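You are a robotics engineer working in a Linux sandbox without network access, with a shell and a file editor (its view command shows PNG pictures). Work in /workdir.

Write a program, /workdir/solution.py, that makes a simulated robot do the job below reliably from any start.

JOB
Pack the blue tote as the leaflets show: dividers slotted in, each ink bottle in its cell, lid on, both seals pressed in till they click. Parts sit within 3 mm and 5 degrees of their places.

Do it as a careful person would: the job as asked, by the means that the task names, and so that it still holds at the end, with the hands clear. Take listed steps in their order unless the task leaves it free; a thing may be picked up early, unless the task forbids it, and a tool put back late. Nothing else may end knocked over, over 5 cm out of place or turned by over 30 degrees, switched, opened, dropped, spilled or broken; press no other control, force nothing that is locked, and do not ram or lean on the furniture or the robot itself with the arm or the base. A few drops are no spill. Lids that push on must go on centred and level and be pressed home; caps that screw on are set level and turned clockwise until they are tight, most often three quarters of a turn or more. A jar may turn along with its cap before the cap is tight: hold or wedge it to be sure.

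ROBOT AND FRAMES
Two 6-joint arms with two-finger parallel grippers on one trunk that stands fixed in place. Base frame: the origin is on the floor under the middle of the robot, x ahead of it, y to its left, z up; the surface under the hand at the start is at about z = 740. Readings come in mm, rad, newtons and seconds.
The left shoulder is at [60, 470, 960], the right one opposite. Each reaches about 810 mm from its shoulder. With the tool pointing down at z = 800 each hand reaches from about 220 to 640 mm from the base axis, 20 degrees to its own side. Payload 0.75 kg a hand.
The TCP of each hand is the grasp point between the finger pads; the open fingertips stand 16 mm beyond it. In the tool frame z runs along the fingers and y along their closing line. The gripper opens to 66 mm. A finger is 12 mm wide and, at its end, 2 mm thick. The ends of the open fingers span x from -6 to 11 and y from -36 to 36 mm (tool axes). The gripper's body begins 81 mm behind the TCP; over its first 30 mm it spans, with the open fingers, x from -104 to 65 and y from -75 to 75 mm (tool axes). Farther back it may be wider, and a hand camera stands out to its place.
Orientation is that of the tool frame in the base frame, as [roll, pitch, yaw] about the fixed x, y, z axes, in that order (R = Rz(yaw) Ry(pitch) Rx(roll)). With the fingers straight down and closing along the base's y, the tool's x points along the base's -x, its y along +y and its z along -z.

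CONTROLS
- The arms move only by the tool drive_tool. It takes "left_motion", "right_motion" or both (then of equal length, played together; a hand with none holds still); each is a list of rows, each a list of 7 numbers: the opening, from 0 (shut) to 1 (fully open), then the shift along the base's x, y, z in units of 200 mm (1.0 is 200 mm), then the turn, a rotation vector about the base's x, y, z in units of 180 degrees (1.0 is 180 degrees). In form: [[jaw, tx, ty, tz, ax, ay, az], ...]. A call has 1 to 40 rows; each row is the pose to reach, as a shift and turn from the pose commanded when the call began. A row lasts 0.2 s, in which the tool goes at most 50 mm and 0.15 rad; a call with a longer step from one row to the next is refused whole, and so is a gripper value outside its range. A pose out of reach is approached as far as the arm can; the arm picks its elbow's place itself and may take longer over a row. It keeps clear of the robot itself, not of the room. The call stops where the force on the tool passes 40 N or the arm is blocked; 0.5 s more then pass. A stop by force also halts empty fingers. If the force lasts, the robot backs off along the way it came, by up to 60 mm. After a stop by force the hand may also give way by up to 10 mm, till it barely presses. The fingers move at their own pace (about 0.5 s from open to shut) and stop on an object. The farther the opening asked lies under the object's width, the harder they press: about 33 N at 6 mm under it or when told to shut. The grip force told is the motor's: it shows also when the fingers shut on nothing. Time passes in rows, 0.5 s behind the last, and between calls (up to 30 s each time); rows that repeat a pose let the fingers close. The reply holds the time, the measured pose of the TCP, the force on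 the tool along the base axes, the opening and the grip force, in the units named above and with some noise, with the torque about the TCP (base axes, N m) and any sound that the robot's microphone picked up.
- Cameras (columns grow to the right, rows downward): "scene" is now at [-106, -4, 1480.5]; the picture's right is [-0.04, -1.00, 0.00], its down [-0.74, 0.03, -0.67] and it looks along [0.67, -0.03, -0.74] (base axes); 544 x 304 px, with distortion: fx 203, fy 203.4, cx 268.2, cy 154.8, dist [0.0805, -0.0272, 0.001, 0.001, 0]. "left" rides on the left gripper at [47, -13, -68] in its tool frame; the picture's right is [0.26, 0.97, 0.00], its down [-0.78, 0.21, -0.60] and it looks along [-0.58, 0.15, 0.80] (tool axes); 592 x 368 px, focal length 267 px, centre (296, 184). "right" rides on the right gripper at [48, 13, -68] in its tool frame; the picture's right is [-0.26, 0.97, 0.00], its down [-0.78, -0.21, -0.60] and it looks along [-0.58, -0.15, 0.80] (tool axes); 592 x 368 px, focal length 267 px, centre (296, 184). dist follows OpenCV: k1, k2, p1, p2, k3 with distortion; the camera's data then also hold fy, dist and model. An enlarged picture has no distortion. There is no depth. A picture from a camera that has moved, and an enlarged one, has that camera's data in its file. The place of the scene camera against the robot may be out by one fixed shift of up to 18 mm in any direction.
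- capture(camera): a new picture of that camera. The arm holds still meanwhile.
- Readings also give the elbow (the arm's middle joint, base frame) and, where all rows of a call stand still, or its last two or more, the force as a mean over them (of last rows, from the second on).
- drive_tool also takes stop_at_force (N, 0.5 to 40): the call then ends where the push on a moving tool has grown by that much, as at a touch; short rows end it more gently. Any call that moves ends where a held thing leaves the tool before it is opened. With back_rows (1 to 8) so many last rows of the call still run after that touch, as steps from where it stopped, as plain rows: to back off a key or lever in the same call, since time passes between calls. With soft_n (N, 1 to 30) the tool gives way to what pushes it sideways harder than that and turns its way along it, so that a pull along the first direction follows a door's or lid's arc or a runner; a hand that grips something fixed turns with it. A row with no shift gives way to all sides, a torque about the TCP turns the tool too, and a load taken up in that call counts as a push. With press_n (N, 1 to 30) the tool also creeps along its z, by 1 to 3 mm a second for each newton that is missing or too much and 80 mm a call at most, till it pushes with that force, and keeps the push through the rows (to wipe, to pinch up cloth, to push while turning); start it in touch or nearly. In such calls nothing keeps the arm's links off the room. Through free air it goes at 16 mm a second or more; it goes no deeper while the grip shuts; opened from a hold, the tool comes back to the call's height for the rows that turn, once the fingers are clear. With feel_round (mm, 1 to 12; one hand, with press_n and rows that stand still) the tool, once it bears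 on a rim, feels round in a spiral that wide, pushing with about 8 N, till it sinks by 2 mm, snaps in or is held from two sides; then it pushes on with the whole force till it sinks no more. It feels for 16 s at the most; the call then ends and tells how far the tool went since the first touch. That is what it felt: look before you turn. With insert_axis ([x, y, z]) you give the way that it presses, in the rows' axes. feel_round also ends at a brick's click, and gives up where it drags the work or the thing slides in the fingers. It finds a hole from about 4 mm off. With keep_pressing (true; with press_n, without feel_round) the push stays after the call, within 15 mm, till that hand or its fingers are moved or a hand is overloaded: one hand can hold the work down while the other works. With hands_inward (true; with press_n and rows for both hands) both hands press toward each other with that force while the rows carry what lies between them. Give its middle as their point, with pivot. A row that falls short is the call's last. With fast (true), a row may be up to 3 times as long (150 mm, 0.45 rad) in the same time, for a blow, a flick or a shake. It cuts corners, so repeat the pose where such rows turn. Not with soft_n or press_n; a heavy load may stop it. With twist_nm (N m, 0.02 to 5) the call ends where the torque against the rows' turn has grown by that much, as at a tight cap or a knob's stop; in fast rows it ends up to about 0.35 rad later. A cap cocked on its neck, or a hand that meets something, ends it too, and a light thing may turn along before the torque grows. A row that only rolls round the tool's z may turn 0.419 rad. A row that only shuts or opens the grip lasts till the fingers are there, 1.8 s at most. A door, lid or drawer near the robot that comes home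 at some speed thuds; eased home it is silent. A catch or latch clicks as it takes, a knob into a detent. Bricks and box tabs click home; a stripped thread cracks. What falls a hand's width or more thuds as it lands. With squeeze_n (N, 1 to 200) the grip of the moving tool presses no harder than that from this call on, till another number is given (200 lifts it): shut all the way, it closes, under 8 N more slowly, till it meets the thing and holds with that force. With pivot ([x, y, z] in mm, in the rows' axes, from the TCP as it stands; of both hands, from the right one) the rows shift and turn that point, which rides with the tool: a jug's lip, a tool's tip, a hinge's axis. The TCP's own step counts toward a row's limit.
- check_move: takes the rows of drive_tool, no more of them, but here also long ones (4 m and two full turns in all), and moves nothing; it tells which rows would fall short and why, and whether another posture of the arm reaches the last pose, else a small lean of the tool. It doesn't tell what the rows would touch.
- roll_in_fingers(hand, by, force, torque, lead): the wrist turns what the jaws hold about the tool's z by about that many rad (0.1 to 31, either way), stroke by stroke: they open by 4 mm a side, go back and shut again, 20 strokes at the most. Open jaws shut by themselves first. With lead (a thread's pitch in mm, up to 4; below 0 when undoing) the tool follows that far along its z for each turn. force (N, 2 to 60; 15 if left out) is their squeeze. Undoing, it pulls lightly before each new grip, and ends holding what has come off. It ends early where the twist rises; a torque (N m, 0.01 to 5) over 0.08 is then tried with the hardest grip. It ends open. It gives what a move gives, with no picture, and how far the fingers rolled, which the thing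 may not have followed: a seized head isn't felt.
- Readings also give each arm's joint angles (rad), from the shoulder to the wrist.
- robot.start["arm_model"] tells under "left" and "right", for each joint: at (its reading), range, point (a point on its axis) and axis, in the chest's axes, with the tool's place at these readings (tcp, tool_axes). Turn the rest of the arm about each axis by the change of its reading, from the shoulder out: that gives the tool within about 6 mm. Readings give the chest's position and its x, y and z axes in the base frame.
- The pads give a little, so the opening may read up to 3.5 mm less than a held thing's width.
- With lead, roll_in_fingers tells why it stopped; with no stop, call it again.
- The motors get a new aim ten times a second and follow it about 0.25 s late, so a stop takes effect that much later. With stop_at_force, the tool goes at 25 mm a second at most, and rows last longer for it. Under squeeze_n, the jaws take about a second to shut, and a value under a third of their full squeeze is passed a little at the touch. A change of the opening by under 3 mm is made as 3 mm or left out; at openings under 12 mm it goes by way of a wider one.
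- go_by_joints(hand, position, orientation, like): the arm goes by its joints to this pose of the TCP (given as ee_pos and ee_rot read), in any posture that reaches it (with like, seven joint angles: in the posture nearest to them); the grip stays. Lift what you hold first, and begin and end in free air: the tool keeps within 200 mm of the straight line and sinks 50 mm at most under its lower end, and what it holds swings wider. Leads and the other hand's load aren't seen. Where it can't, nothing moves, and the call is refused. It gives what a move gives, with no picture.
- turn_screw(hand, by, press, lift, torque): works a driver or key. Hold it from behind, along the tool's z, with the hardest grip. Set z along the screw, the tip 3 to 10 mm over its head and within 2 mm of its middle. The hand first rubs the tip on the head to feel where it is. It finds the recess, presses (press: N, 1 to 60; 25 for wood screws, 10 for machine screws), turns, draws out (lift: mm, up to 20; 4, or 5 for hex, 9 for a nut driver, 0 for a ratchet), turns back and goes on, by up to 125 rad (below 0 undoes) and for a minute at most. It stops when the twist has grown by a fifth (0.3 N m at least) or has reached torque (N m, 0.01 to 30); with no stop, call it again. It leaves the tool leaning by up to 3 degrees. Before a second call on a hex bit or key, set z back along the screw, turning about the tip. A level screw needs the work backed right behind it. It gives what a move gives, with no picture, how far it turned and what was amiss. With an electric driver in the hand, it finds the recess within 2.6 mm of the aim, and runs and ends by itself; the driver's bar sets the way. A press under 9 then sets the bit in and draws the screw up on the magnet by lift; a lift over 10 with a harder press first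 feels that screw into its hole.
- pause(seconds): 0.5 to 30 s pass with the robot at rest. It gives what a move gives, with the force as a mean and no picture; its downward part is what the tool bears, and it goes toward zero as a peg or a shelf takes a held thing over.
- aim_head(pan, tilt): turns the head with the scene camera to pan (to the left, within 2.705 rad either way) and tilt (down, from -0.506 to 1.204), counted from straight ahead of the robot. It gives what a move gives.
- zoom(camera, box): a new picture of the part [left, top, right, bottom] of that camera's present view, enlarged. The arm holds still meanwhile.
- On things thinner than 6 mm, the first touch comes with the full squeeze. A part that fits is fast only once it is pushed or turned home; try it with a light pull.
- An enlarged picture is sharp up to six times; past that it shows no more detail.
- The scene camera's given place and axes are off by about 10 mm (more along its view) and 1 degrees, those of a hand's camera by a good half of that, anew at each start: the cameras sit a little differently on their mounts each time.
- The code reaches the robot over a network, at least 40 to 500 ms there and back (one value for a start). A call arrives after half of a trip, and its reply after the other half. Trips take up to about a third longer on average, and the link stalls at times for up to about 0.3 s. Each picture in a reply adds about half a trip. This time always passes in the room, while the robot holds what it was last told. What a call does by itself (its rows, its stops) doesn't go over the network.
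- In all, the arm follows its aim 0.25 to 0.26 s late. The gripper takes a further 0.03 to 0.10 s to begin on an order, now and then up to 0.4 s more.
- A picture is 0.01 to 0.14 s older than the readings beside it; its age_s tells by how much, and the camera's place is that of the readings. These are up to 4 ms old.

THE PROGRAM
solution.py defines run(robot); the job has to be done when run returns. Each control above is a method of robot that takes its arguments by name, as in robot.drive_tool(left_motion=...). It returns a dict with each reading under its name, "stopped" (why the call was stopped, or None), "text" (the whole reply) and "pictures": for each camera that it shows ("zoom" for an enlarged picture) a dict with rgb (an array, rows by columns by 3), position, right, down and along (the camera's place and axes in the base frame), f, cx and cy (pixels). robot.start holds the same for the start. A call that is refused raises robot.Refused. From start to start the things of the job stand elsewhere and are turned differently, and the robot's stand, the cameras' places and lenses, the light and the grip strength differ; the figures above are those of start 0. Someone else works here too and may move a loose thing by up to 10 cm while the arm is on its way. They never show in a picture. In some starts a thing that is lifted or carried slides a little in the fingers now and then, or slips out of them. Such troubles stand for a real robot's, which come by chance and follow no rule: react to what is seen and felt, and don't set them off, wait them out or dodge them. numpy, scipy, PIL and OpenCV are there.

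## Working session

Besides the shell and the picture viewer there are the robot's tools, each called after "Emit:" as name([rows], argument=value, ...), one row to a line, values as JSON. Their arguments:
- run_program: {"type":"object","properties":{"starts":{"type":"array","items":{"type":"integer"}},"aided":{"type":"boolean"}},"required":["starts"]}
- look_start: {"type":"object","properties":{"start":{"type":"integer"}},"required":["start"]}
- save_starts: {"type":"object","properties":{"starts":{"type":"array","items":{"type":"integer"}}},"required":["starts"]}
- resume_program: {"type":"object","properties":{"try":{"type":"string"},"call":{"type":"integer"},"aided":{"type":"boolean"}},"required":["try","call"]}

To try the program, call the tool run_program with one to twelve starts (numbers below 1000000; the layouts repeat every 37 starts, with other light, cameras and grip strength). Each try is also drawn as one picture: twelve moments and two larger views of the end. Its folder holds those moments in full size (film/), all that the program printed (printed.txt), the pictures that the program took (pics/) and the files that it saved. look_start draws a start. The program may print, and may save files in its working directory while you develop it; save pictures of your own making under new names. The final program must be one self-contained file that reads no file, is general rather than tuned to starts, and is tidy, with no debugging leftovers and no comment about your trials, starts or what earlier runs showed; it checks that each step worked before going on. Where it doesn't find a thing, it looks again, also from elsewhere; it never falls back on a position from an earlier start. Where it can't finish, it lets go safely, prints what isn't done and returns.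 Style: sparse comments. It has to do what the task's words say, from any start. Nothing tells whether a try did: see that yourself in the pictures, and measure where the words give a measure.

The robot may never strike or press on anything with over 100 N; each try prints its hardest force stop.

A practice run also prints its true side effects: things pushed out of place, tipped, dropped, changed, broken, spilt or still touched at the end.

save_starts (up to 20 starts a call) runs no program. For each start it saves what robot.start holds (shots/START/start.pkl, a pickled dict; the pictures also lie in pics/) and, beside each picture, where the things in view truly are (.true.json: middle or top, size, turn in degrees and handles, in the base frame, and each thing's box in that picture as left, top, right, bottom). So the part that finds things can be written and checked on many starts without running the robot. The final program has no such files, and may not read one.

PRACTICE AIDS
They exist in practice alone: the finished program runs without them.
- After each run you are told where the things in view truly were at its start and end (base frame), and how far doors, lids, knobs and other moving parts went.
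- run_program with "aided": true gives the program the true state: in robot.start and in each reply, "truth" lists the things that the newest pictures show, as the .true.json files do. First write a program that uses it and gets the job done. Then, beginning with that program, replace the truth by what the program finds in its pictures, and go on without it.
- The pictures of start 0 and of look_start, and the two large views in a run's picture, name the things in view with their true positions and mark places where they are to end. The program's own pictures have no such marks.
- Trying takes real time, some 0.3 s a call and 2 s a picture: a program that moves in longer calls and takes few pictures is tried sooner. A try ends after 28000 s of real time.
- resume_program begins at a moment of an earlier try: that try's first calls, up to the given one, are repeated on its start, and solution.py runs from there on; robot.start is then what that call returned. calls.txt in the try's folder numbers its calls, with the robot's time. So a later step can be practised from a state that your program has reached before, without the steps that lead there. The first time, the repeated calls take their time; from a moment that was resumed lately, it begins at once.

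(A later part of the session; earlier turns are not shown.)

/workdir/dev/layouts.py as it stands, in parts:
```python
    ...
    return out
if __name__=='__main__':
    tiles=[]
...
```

View /workdir/dev/layouts.png

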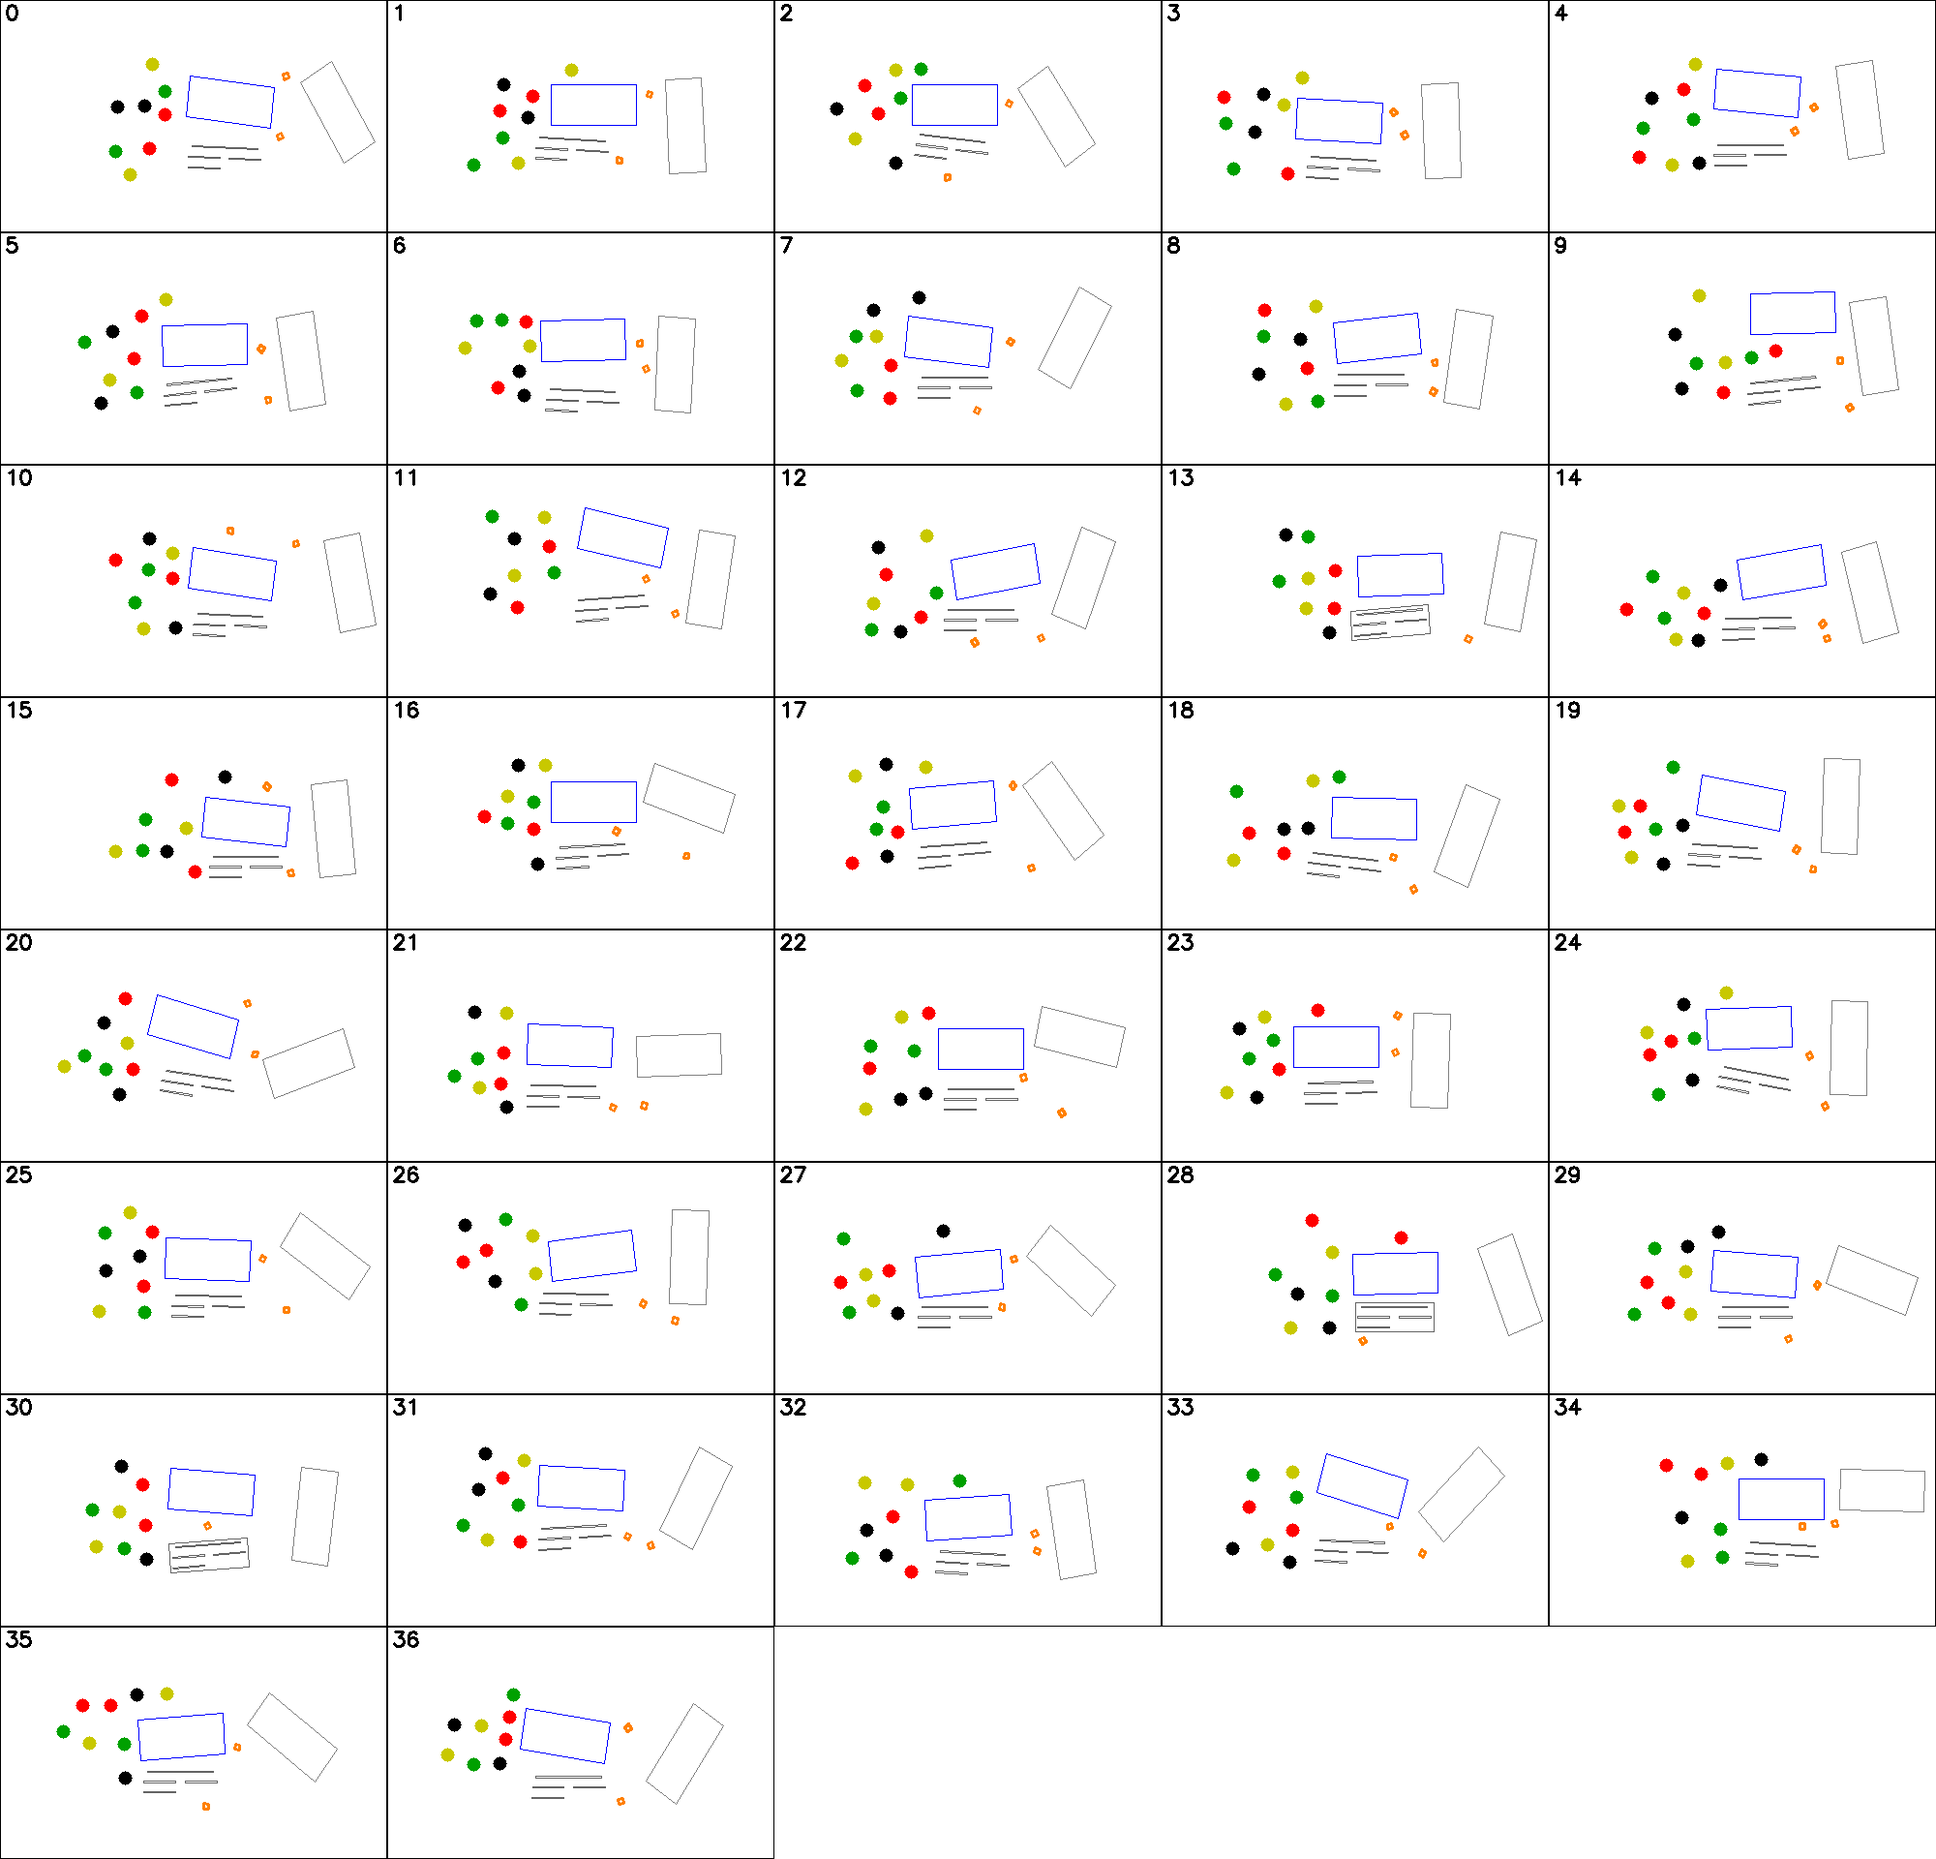

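```bash
cd /workdir; cat > solution.py <<'E'
import numpy as np, cv2, pickle
from scipy.spatial.transform import Rotation as Rot
def run(robot):
    s=robot.start
    print(s.keys())
    def mv(dl,dr,n):
        L=[[1]+list(np.array(dl)*(i+1)/n/200)+[0,0,0] for i in range(n)]
        R=[[1]+list(np.array(dr)*(i+1)/n/200)+[0,0,0] for i in range(n)]
        return robot.drive_tool(left_motion=L,right_motion=R)
    r=mv(np.array([300,480,1050])-s['left_ee_pos'],np.array([300,-480,1050])-s['right_ee_pos'],12)
    print(r['text']); print(r.keys(), r['pictures'].keys())
    r=robot.capture(camera='scene'); print(r['text'])
    for b in ([150,45,270,125],[270,45,390,125],[225,110,325,175],[205,150,305,205],[300,120,420,210],[150,115,240,215]):
        r=robot.zoom(camera='scene',box=b)
        p=r['pictures']['zoom']; print({k:(v if k!='rgb' else v.shape) for k,v in p.items()}, r['time_s'])
    print(r['text'])
E
```

```text
(no output)
```

Emit:
run_program(starts=[1], aided=true)

```text
start 1: the program crashed; ended at 4 s after 3 calls; force stops 0; side effects: none; picture: runs/004_start1/film.png
truly, at the start (base frame, mm): blue tote middle [540.0, -50.0, 783.0], turned -90.0 degrees; long divider middle [420.0, 31.0, 774.0], turned -93.0 degrees; short divider middle [388.0, 111.0, 774.0], turned -93.0 degrees; short divider middle [380.0, -45.0, 774.0], turned -93.0 degrees; short divider middle [352.0, 113.0, 774.0], turned -93.0 degrees; red ink bottle middle [519.0, 309.0, 776.0], turned 166.0 degrees; black ink bottle middle [495.0, 202.0, 776.0], turned -90.0 degrees; yellow ink bottle middle [660.0, 37.0, 776.0], turned 164.0 degrees; green ink bottle middle [426.0, 300.0, 776.0], turned -40.0 degrees; green ink bottle middle [332.0, 411.0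, 776.0], turned 168.0 degrees; yellow ink bottle middle [338.0, 240.0, 776.0], turned -126.0 degrees; black ink bottle middle [608.0, 293.0, 776.0], turned 151.0 degrees; red ink bottle middle [570.0, 184.0, 776.0], turned -83.0 degrees; grey tote lid middle [467.0, -401.0, 757.0], turned 3.0 degrees; orange seal middle [347.0, -148.0, 749.0], turned -8.0 degrees; orange seal middle [575.0, -263.0, 749.0], turned 80.0 degrees
truly, at the end (base frame, mm): blue tote middle [540.0, -50.0, 783.0], turned -90.0 degrees; long divider middle [420.0, 31.0, 774.0], turned -93.0 degrees; short divider middle [388.0, 111.0, 774.0], turned -93.0 degrees; short divider middle [380.0, -45.0, 774.0], turned -93.0 degrees; short divider middle [352.0, 113.0, 774.0], turned -93.0 degrees; red ink bottle middle [519.0, 309.0, 776.0], turned 166.0 degrees; black ink bottle middle [495.0, 202.0, 776.0], turned -90.0 degrees; yellow ink bottle middle [660.0, 37.0, 776.0], turned 164.0 degrees; green ink bottle middle [426.0, 300.0, 776.0], turned -40.0 degrees; green ink bottle middle [332.0, 411.0, 776.0], turned 168.0 degrees; yellow ink bottle middle [338.0, 240.0, 776.0], turned -126.0 degrees; black ink bottle middle [608.0, 293.0, 776.0], turned 151.0 degrees; red ink bottle middle [570.0, 184.0, 776.0], turned -83.0 degrees; grey tote lid middle [467.0, -401.0, 757.0], turned 3.0 degrees; orange seal middle [347.0, -148.0, 749.0], turned -8.0 degrees; orange seal middle [575.0, -263.0, 749.0], turned 80.0 degrees
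dict_keys(['stopped', 'text', 'time_s', 'left_ee_pos', 'left_ee_rot', 'left_ft_force', 'left_wrist_torque', 'left_gripper_width', 'left_finger_force', 'left_joint angles', 'left_elbow', 'right_ee_pos', 'right_ee_rot', 'right_ft_force', 'right_wrist_torque', 'right_gripper_width', 'right_finger_force', 'right_joint angles', 'right_elbow', 'chest position', 'chest axes', 'head pan, tilt', 'truth', 'pictures', 'arm_model'])
time_s: 3.1
left_ee_pos: [302.0, 477.6, 1052.1]
left_ee_rot: [3.14, -0.014, 3.14]
left_ft_force: [6.0, -1.0, 3.0]
left_wrist_torque: [-0.04, -0.14, 0.07]
left_gripper_width: 66.0
left_finger_force: 0.2
left_joint angles: [-0.03, -0.377, 0.0, 1.977, -0.002, 1.555, -0.031]
left_elbow: [5.1, 468.1, 1261.2]
right_ee_pos: [302.1, -478.3, 1054.3]
right_ee_rot: [-3.14, -0.01, -3.14]
right_ft_force: [4.1, 0.4, 0.8]
right_wrist_torque: [-0.03, -0.14, -0.13]
right_gripper_width: 66.0
right_finger_force: 0.1
right_joint angles: [-0.033, -0.379, 0.0, 1.972, -0.002, 1.56, -0.037]
right_elbow: [5.1, -468.1, 1261.1]
left joints allow a turn about the tool's z of: [2.967, -2.967]
right joints allow a turn about the tool's z of: [2.967, -2.967]
chest position: [0.0, 0.0, 960.0]
chest axes: [[1.0, 0.0, 0.0], [0.0, 1.0, 0.0], [0.0, 0.0, 1.0]]
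head pan, tilt: [-0.017, 0.855]
dict_keys(['stopped', 'text', 'time_s', 'left_ee_pos', 'left_ee_rot', 'left_ft_force', 'left_wrist_torque', 'left_gripper_width', 'left_finger_force', 'left_joint angles', 'left_elbow', 'right_ee_pos', 'right_ee_rot', 'right_ft_force', 'right_wrist_torque', 'right_gripper_width', 'right_finger_force', 'right_joint angles', 'right_elbow', "left joints allow a turn about the tool's z of", "right joints allow a turn about the tool's z of", 'chest position', 'chest axes', 'head pan, tilt', 'truth', 'pictures']) dict_keys([])
taken
Traceback (most recent call last):
  File "solution.py", line 15, in run
    p=r['pictures']['zoom']; print({k:(v if k!='rgb' else v.shape) for k,v in p.items()}, r['time_s'])
                                                                                          ~^^^^^^^^^^
KeyError: 'time_s'
```

```bash
cd /workdir; sed -i "s/, r\['time_s'\])/, r.keys())/" solution.py
```

```text
(no output)
```

Emit:
run_program(starts=[1], aided=true)

```text
start 1: the program ran to its end; ended at 7 s after 8 calls; force stops 0; side effects: none; picture: runs/005_start1/film.png
truly, at the start (base frame, mm): blue tote middle [540.0, -50.0, 783.0], turned -90.0 degrees; long divider middle [420.0, 31.0, 774.0], turned -93.0 degrees; short divider middle [388.0, 111.0, 774.0], turned -93.0 degrees; short divider middle [380.0, -45.0, 774.0], turned -93.0 degrees; short divider middle [352.0, 113.0, 774.0], turned -93.0 degrees; red ink bottle middle [519.0, 309.0, 776.0], turned 166.0 degrees; black ink bottle middle [495.0, 202.0, 776.0], turned -90.0 degrees; yellow ink bottle middle [660.0, 37.0, 776.0], turned 164.0 degrees; green ink bottle middle [426.0, 300.0, 776.0], turned -40.0 degrees; green ink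 bottle middle [332.0, 411.0, 776.0], turned 168.0 degrees; yellow ink bottle middle [338.0, 240.0, 776.0], turned -126.0 degrees; black ink bottle middle [608.0, 293.0, 776.0], turned 151.0 degrees; red ink bottle middle [570.0, 184.0, 776.0], turned -83.0 degrees; grey tote lid middle [467.0, -401.0, 757.0], turned 3.0 degrees; orange seal middle [347.0, -148.0, 749.0], turned -8.0 degrees; orange seal middle [575.0, -263.0, 749.0], turned 80.0 degrees
truly, at the end (base frame, mm): blue tote middle [540.0, -50.0, 783.0], turned -90.0 degrees; long divider middle [420.0, 31.0, 774.0], turned -93.0 degrees; short divider middle [388.0, 111.0, 774.0], turned -93.0 degrees; short divider middle [380.0, -45.0, 774.0], turned -93.0 degrees; short divider middle [352.0, 113.0, 774.0], turned -93.0 degrees; red ink bottle middle [519.0, 309.0, 776.0], turned 166.0 degrees; black ink bottle middle [495.0, 202.0, 776.0], turned -90.0 degrees; yellow ink bottle middle [660.0, 37.0, 776.0], turned 164.0 degrees; green ink bottle middle [426.0, 300.0, 776.0], turned -40.0 degrees; green ink bottle middle [332.0, 411.0, 776.0], turned 168.0 degrees; yellow ink bottle middle [338.0, 240.0, 776.0], turned -126.0 degrees; black ink bottle middle [608.0, 293.0, 776.0], turned 151.0 degrees; red ink bottle middle [570.0, 184.0, 776.0], turned -83.0 degrees; grey tote lid middle [467.0, -401.0, 757.0], turned 3.0 degrees; orange seal middle [347.0, -148.0, 749.0], turned -8.0 degrees; orange seal middle [575.0, -263.0, 749.0], turned 80.0 degrees
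ight_ft_force', 'right_wrist_torque', 'right_gripper_width', 'right_finger_force', 'right_joint angles', 'right_elbow', "left joints allow a turn about the tool's z of", "right joints allow a turn about the tool's z of", 'chest position', 'chest axes', 'head pan, tilt', 'truth', 'pictures']) dict_keys([])
taken
{'position': array([-107.3,   -1.8, 1478.6]), 'right': array([-0.0177, -0.9998,  0.    ]), 'down': array([-0.7542,  0.0133, -0.6565]), 'along': array([ 0.6564, -0.0116, -0.7544]), 'f': 884.2, 'cx': 494.9, 'cy': 421.2, 'age_s': 0.091, 'rgb': (307, 544, 3)} dict_keys(['stopped', 'text', '3.90 times; it has an f, cx and cy of its own', 'truth', 'pictures'])
{'position': array([-107.3,   -1.8, 1478.6]), 'right': array([-0.0177, -0.9998,  0.    ]), 'down': array([-0.7542,  0.0133, -0.6565]), 'along': array([ 0.6564, -0.0116, -0.7544]), 'f': 883.3, 'cx': 36.2, 'cy': 420.7, 'age_s': 0.08, 'rgb': (307, 544, 3)} dict_keys(['stopped', 'text', '3.90 times; it has an f, cx and cy of its own', 'truth', 'pictures'])
{'position': array([-107.3,   -1.8, 1478.6]), 'right': array([-0.0177, -0.9998,  0.    ]), 'down': array([-0.7542,  0.0133, -0.6565]), 'along': array([ 0.6564, -0.0116, -0.7544]), 'f': 1075.2, 'cx': 240.2, 'cy': 211.7, 'age_s': 0.082, 'rgb': (307, 544, 3)} dict_keys(['stopped', 'text', '4.75 times; it has an f, cx and cy of its own', 'truth', 'pictures'])
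{'position': array([-107.3,   -1.8, 1478.6]), 'right': array([-0.0177, -0.9998,  0.    ]), 'down': array([-0.7542,  0.0133, -0.6565]), 'along': array([ 0.6564, -0.0116, -0.7544]), 'f': 1237.3, 'cx': 343.6, 'cy': 30.4, 'age_s': 0.091, 'rgb': (307, 544, 3)} dict_keys(['stopped', 'text', '5.46 times; it has an f, cx and cy of its own', 'truth', 'pictures'])
{'position': array([-107.3,   -1.8, 1478.6]), 'right': array([-0.0177, -0.9998,  0.    ]), 'down': array([-0.7542,  0.0133, -0.6565]), 'along': array([ 0.6564, -0.0116, -0.7544]), 'f': 778.5, 'cx': -35.3, 'cy': 118.9, 'age_s': 0.083, 'rgb': (307, 544, 3)} dict_keys(['stopped', 'text', '3.44 times; it has an f, cx and cy of its own', 'truth', 'pictures'])
{'position': array([-107.3,   -1.8, 1478.6]), 'right': array([-0.0177, -0.9998,  0.    ]), 'down': array([-0.7542,  0.0133, -0.6565]), 'along': array([ 0.6564, -0.0116, -0.7544]), 'f': 700.9, 'cx': 494.9, 'cy': 122.4, 'age_s': 0.085, 'rgb': (307, 544, 3)} dict_keys(['stopped', 'text', '3.09 times; it has an f, cx and cy of its own', 'truth', 'pictures'])
3.09 times; it has an f, cx and cy of its own
```

```bash
cd /workdir; ls runs/005_start1 runs/005_start1/pics runs/005_start1/film; cat runs/005_start1/calls.txt; cat > dev/mont.py <<'E'
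import sys,cv2,numpy as np
def mont(ims,cols,scale=1.0):
    h=max(i.shape[0] for i in ims);w=max(i.shape[1] for i in ims)
    ims=[cv2.copyMakeBorder(i,0,h-i.shape[0],0,w-i.shape[1],cv2.BORDER_CONSTANT) for i in ims]
    while len(ims)%cols: ims.append(np.zeros_like(ims[0]))
    m=np.vstack([np.hstack(ims[i:i+cols]) for i in range(0,len(ims),cols)])
    if scale!=1: m=cv2.resize(m,None,fx=scale,fy=scale,interpolation=cv2.INTER_CUBIC if scale>1 else cv2.INTER_AREA)
    return m
if __name__=='__main__':
    out,cols,scale=sys.argv[1],int(sys.argv[2]),float(sys.argv[3])
    ims=[]
    for f in sys.argv[4:]:
        i=cv2.imread(f); cv2.putText(i,f.split('/')[-1][:-4],(3,12),0,.45,(0,255,255),1); ims.append(i)
    cv2.imwrite(out,mont(ims,cols,scale))
E
python3 dev/mont.py dev/m.png 2 1.7 runs/005_start1/pics/*zoom*.png
```

```text
runs/005_start1:
calls.txt
film
film.png
pics
printed.txt
solution.py

runs/005_start1/film:
00_0s.png
01_0s.png
02_0s.png
03_3s.png
04_3s.png
05_3s.png
06_3s.png
07_3s.png
08_3s.png
09_7s.png
10_7s.png
11_7s.png

runs/005_start1/pics:
000_left.json
000_left.png
000_right.json
000_right.png
000_scene.json
000_scene.png
002_scene.json
002_scene.png
003_zoom.json
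003_zoom.png
004_zoom.json
004_zoom.png
005_zoom.json
005_zoom.png
006_zoom.json
006_zoom.png
007_zoom.json
007_zoom.png
008_zoom.json
008_zoom.png
1 3.1 s drive_tool
2 3.4 s capture
3 3.9 s zoom
4 4.4 s zoom
5 4.9 s zoom
6 5.4 s zoom
7 5.8 s zoom
8 6.3 s zoom
```

View /workdir/dev/m.png

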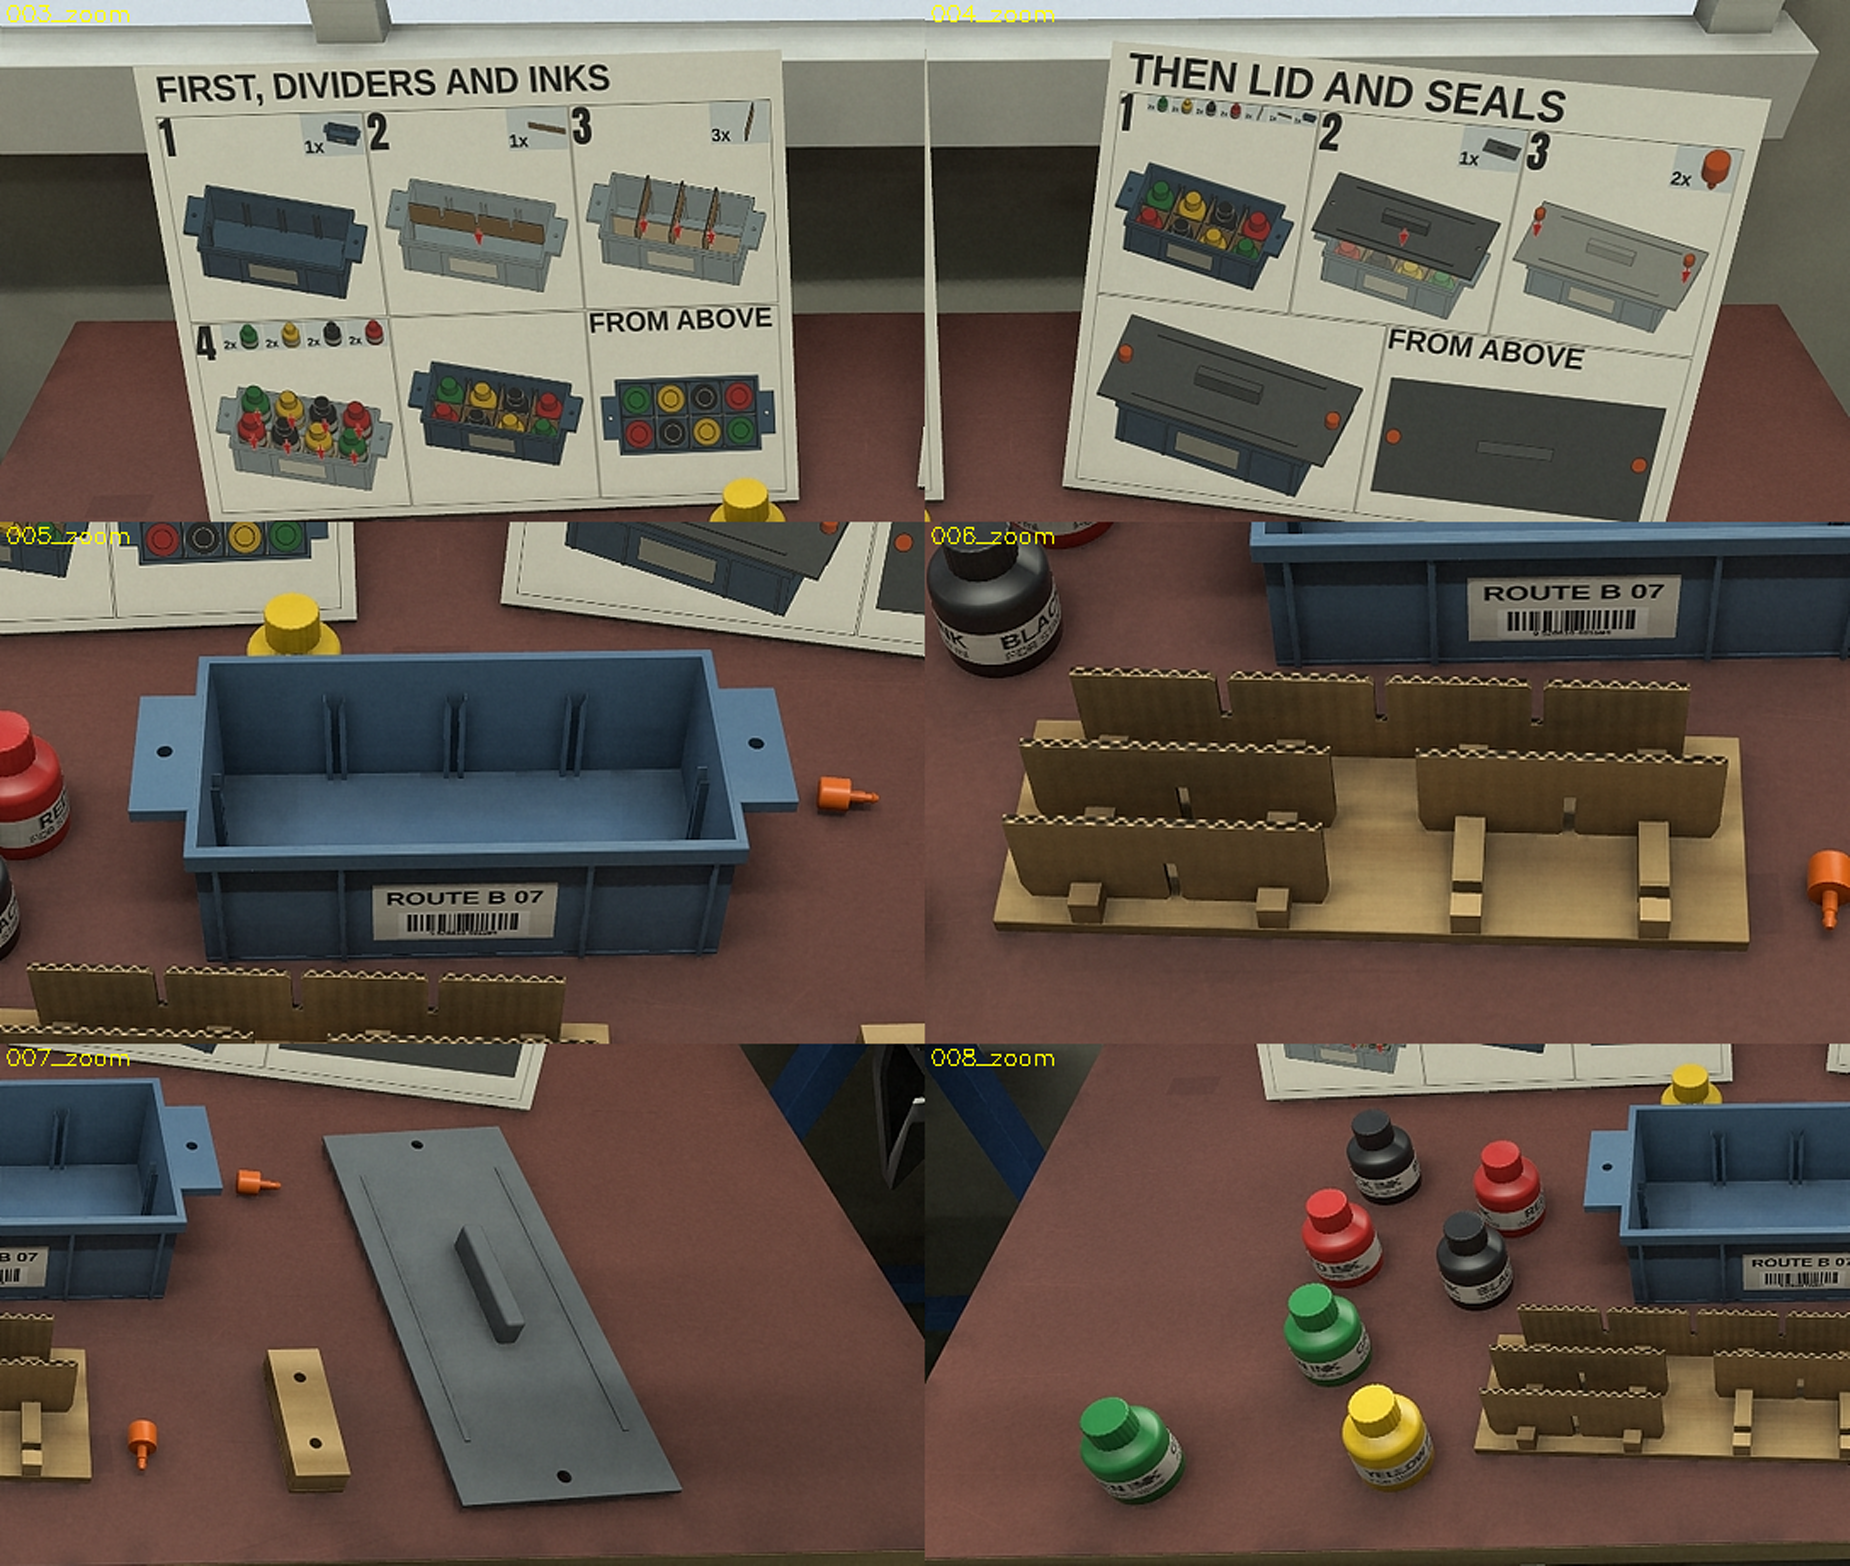

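View /workdir/runs/005_start1/film.png

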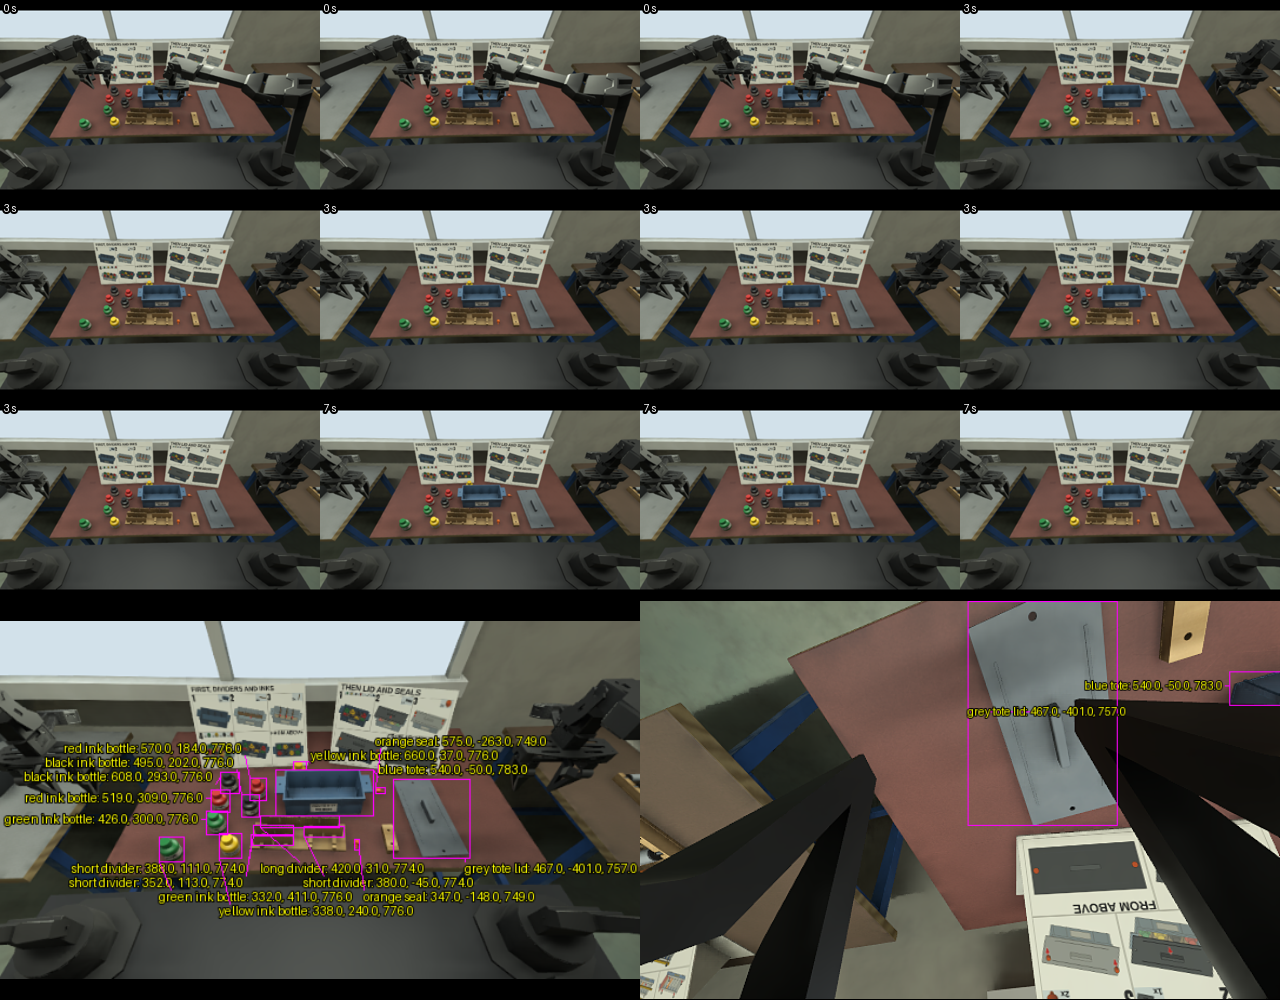

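```bash
cd /workdir; cat > dev/lib0.py <<'E'
import numpy as np, cv2, pickle
from scipy.spatial.transform import Rotation as Rot
np.set_printoptions(precision=2,suppress=True,linewidth=160)
DOWN=np.diag([-1.,1,-1])
def rv(v): return Rot.from_rotvec(np.array(v,float)).as_matrix()
def Rz(d): return rv([0,0,np.radians(d)])
def Ry(d): return rv([0,np.radians(d),0])
def Rx(d): return rv([np.radians(d),0,0])
class A:
    def __init__(s,robot):
        s.r=robot; s.last=robot.start; s.jaw={'left':1,'right':1}; s.log=[]
    def pose(s,h): return np.array(s.last[h+'_ee_pos']),Rot.from_euler('xyz',s.last[h+'_ee_rot']).as_matrix()
    def shift(s,h,d,w=(0,0,0),step=40,hold=0,**kw):
        d=np.array(d,float);w=np.array(w,float)
        n=int(max(1,np.ceil(np.linalg.norm(d)/step),np.ceil(np.linalg.norm(w)/0.14)))
        rows=[[s.jaw[h]]+list(d*(i+1)/n/200)+list(w*(i+1)/n/np.pi) for i in range(n)]
        rows+=[rows[-1]]*hold
        s.last=s.r.drive_tool(**{h+'_motion':rows},**kw)
        if s.last['stopped']: print('STOP',s.last['stopped'])
        return s.last
    def to(s,h,p,R,**kw):
        p0,R0=s.pose(h)
        return s.shift(h,np.array(p)-p0,Rot.from_matrix(R@R0.T).as_rotvec(),**kw)
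    def show(s,h,tag=''):
        l=s.last; print(tag,h,l['time_s'],l[h+'_ee_pos'],l[h+'_ee_rot'],'F',l[h+'_ft_force'],l[h+'_wrist_torque'],'w',l[h+'_gripper_width'],l[h+'_finger_force'],l[h+'_joint angles'])
    def snap(s,cam,box=None,tag=''):
        r=s.r.capture(camera=cam) if box is None else s.r.zoom(camera=cam,box=[float(b) for b in box])
        p=dict(r['pictures'][cam if box is None else 'zoom']); p['tag']=tag;p['cam']=cam;p['box']=box
        p['read']={k:v for k,v in s.last.items() if k not in('pictures','text','truth','arm_model')}; p['truth']=r.get('truth')
        s.log.append(p); return p
    def save(s): pickle.dump(s.log,open('log.pkl','wb'))
def proj(p,X):
    d=np.array(X,float)-p['position']; z=d@p['along']
    return np.array([p['cx']+p['f']*(d@p['right'])/z,p['cy']+p['f']*(d@p['down'])/z])
E
cat dev/lib0.py - > solution.py <<'E'
def run(robot):
    a=A(robot); sc=robot.start['pictures']['scene']
    a.to('left',[300,480,1050],DOWN)
    h='right'
    P=[330,-100,1050]
    for R,j in ((Ry(-50)@DOWN,1),(Ry(-50)@DOWN@Rz(90),1),(Ry(-50)@DOWN@Rz(90),0),(Rz(90)@Ry(-60)@DOWN,0),(Rz(90)@Ry(-90)@DOWN,1),(Rz(90)@Ry(-90)@DOWN@Rz(-45),1),(Rz(90)@Ry(-90)@DOWN@Rz(45),1),(Rz(90)@Ry(-90)@DOWN@Rz(135),0.4)):
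        a.jaw[h]=j
        a.to(h,P,R,hold=3); a.show(h)
        p,Rr=a.pose(h)
        u,v=proj(sc,p-Rr[:,2]*65)
        a.snap('scene',[u-62,v-35,u+62,v+35])
    a.to(h,[400,-250,950],DOWN); a.show(h)
    for j in (1,0.5,0.06,0):
        a.jaw[h]=j; a.shift(h,[0,0,0],hold=3); a.show(h); a.snap(h)
    print('small steps')
    for ax in range(3):
        for sg in (1,1,1,1,1,1,-1,-1,-1,-1,-1,-1,-1,-1,1,1):
            d=np.zeros(3); d[ax]=sg*1.5
            a.shift(h,d); a.show(h,str(d))
    a.save()
E
```

```text
(no output)
```

Emit:
run_program(starts=[1])

```text
start 1: the program ran to its end; ended at 82 s after 74 calls; force stops 0; side effects: none; picture: runs/006_start1/film.png
truly, at the start (base frame, mm): blue tote middle [540.0, -50.0, 783.0], turned -90.0 degrees; long divider middle [420.0, 31.0, 774.0], turned -93.0 degrees; short divider middle [388.0, 111.0, 774.0], turned -93.0 degrees; short divider middle [380.0, -45.0, 774.0], turned -93.0 degrees; short divider middle [352.0, 113.0, 774.0], turned -93.0 degrees; red ink bottle middle [519.0, 309.0, 776.0], turned 166.0 degrees; black ink bottle middle [495.0, 202.0, 776.0], turned -90.0 degrees; yellow ink bottle middle [660.0, 37.0, 776.0], turned 164.0 degrees; green ink bottle middle [426.0, 300.0, 776.0], turned -40.0 degrees; green ink bottle middle [332.0, 411.0, 776.0], turned 168.0 degrees; yellow ink bottle middle [338.0, 240.0, 776.0], turned -126.0 degrees; black ink bottle middle [608.0, 293.0, 776.0], turned 151.0 degrees; red ink bottle middle [570.0, 184.0, 776.0], turned -83.0 degrees; grey tote lid middle [467.0, -401.0, 757.0], turned 3.0 degrees; orange seal middle [347.0, -148.0, 749.0], turned -8.0 degrees; orange seal middle [575.0, -263.0, 749.0], turned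 80.0 degrees
truly, at the end (base frame, mm): blue tote middle [540.0, -50.0, 783.0], turned -90.0 degrees; long divider middle [420.0, 31.0, 774.0], turned -93.0 degrees; short divider middle [388.0, 111.0, 774.0], turned -93.0 degrees; short divider middle [380.0, -45.0, 774.0], turned -93.0 degrees; short divider middle [352.0, 113.0, 774.0], turned -93.0 degrees; red ink bottle middle [519.0, 309.0, 776.0], turned 166.0 degrees; black ink bottle middle [495.0, 202.0, 776.0], turned -90.0 degrees; yellow ink bottle middle [660.0, 37.0, 776.0], turned 164.0 degrees; green ink bottle middle [426.0, 300.0, 776.0], turned -40.0 degrees; green ink bottle middle [332.0, 411.0, 776.0], turned 168.0 degrees; yellow ink bottle middle [338.0, 240.0, 776.0], turned -126.0 degrees; black ink bottle middle [608.0, 293.0, 776.0], turned 151.0 degrees; red ink bottle middle [570.0, 184.0, 776.0], turned -83.0 degrees; grey tote lid middle [467.0, -401.0, 757.0], turned 3.0 degrees; orange seal middle [347.0, -148.0, 749.0], turned -8.0 degrees; seal holder middle [365.0, -255.0, 751.0], turned -90.0 degrees
14, 2.848] F [1.1, 0.7, -1.5] [0.07, 0.1, 0.07] w 0.0 25.3 [0.967, -0.192, 0.0, 2.206, -1.48, 0.108, 2.29]
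[0.  0.  1.5] right 68.3 [333.5, -111.2, 1049.9] [2.19, 0.714, 2.854] F [-0.3, -0.9, -2.5] [0.02, 0.01, -0.05] w 0.0 25.6 [0.967, -0.192, 0.0, 2.204, -1.421, 0.11, 2.229]
[0.  0.  1.5] right 69.4 [333.6, -110.8, 1050.7] [2.19, 0.71, 2.853] F [0.4, -0.1, -2.8] [0.06, 0.03, 0.02] w 0.0 26.0 [0.967, -0.192, 0.0, 2.201, -1.375, 0.11, 2.183]
[0.  0.  1.5] right 70.4 [333.4, -110.8, 1051.8] [2.192, 0.712, 2.855] F [1.6, 1.0, -2.1] [0.07, 0.05, 0.01] w 0.0 26.0 [0.967, -0.194, 0.0, 2.197, -1.328, 0.11, 2.136]
[0.  0.  1.5] right 71.5 [333.7, -110.8, 1053.1] [2.19, 0.71, 2.854] F [1.0, 0.1, -2.1] [0.11, 0.06, 0.09] w 0.0 25.5 [0.967, -0.195, 0.0, 2.196, -1.295, 0.113, 2.105]
[ 0.   0.  -1.5] right 72.5 [335.1, -111.5, 1054.7] [2.19, 0.721, 2.85] F [4.1, 1.8, -0.5] [0.0, -0.02, 0.09] w 0.0 25.7 [0.967, -0.197, 0.0, 2.194, -1.323, 0.119, 2.122]
[ 0.   0.  -1.5] right 73.5 [335.5, -110.9, 1056.4] [2.178, 0.723, 2.84] F [3.6, 3.5, 1.0] [-0.02, 0.0, 0.09] w 0.0 26.1 [0.969, -0.197, 0.0, 2.192, -1.386, 0.119, 2.19]
[ 0.   0.  -1.5] right 74.7 [335.4, -110.6, 1057.3] [2.175, 0.724, 2.836] F [3.3, 3.7, 1.1] [-0.06, 0.01, -0.04] w 0.0 25.8 [0.969, -0.197, 0.0, 2.194, -1.422, 0.119, 2.227]
[ 0.   0.  -1.5] right 75.8 [335.1, -110.2, 1057.6] [2.168, 0.726, 2.838] F [2.5, 4.3, 1.4] [-0.09, -0.04, -0.1] w 0.0 25.8 [0.969, -0.197, 0.0, 2.194, -1.471, 0.115, 2.272]
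[ 0.   0.  -1.5] right 76.8 [335.1, -110.2, 1057.7] [2.166, 0.726, 2.834] F [2.0, 1.8, 1.1] [-0.02, -0.03, 0.04] w 0.0 25.8 [0.969, -0.197, 0.0, 2.196, -1.501, 0.115, 2.304]
[ 0.   0.  -1.5] right 77.8 [335.3, -110.0, 1057.8] [2.16, 0.726, 2.831] F [1.2, -0.5, 2.5] [0.0, 0.0, 0.16] w 0.0 26.1 [0.969, -0.197, 0.0, 2.197, -1.55, 0.115, 2.354]
[ 0.   0.  -1.5] right 78.9 [335.2, -110.0, 1057.4] [2.159, 0.728, 2.831] F [1.7, 0.7, 1.4] [-0.04, -0.01, 0.0] w 0.0 26.0 [0.969, -0.195, 0.0, 2.199, -1.58, 0.115, 2.382]
[ 0.   0.  -1.5] right 80.1 [335.0, -110.3, 1055.5] [2.159, 0.726, 2.829] F [1.3, -0.4, 1.1] [-0.02, 0.0, 0.07] w 0.0 25.4 [0.969, -0.195, 0.0, 2.204, -1.634, 0.115, 2.438]
[0.  0.  1.5] right 81.1 [334.6, -110.3, 1054.5] [2.161, 0.721, 2.828] F [0.3, -1.3, -1.4] [0.04, 0.08, 0.03] w 0.0 26.2 [0.97, -0.194, 0.0, 2.204, -1.618, 0.115, 2.429]
[0.  0.  1.5] right 82.2 [334.4, -110.7, 1053.3] [2.168, 0.719, 2.832] F [1.6, -1.8, -0.1] [0.06, 0.06, 0.07] w 0.0 25.8 [0.97, -0.194, 0.0, 2.204, -1.574, 0.115, 2.384]
```

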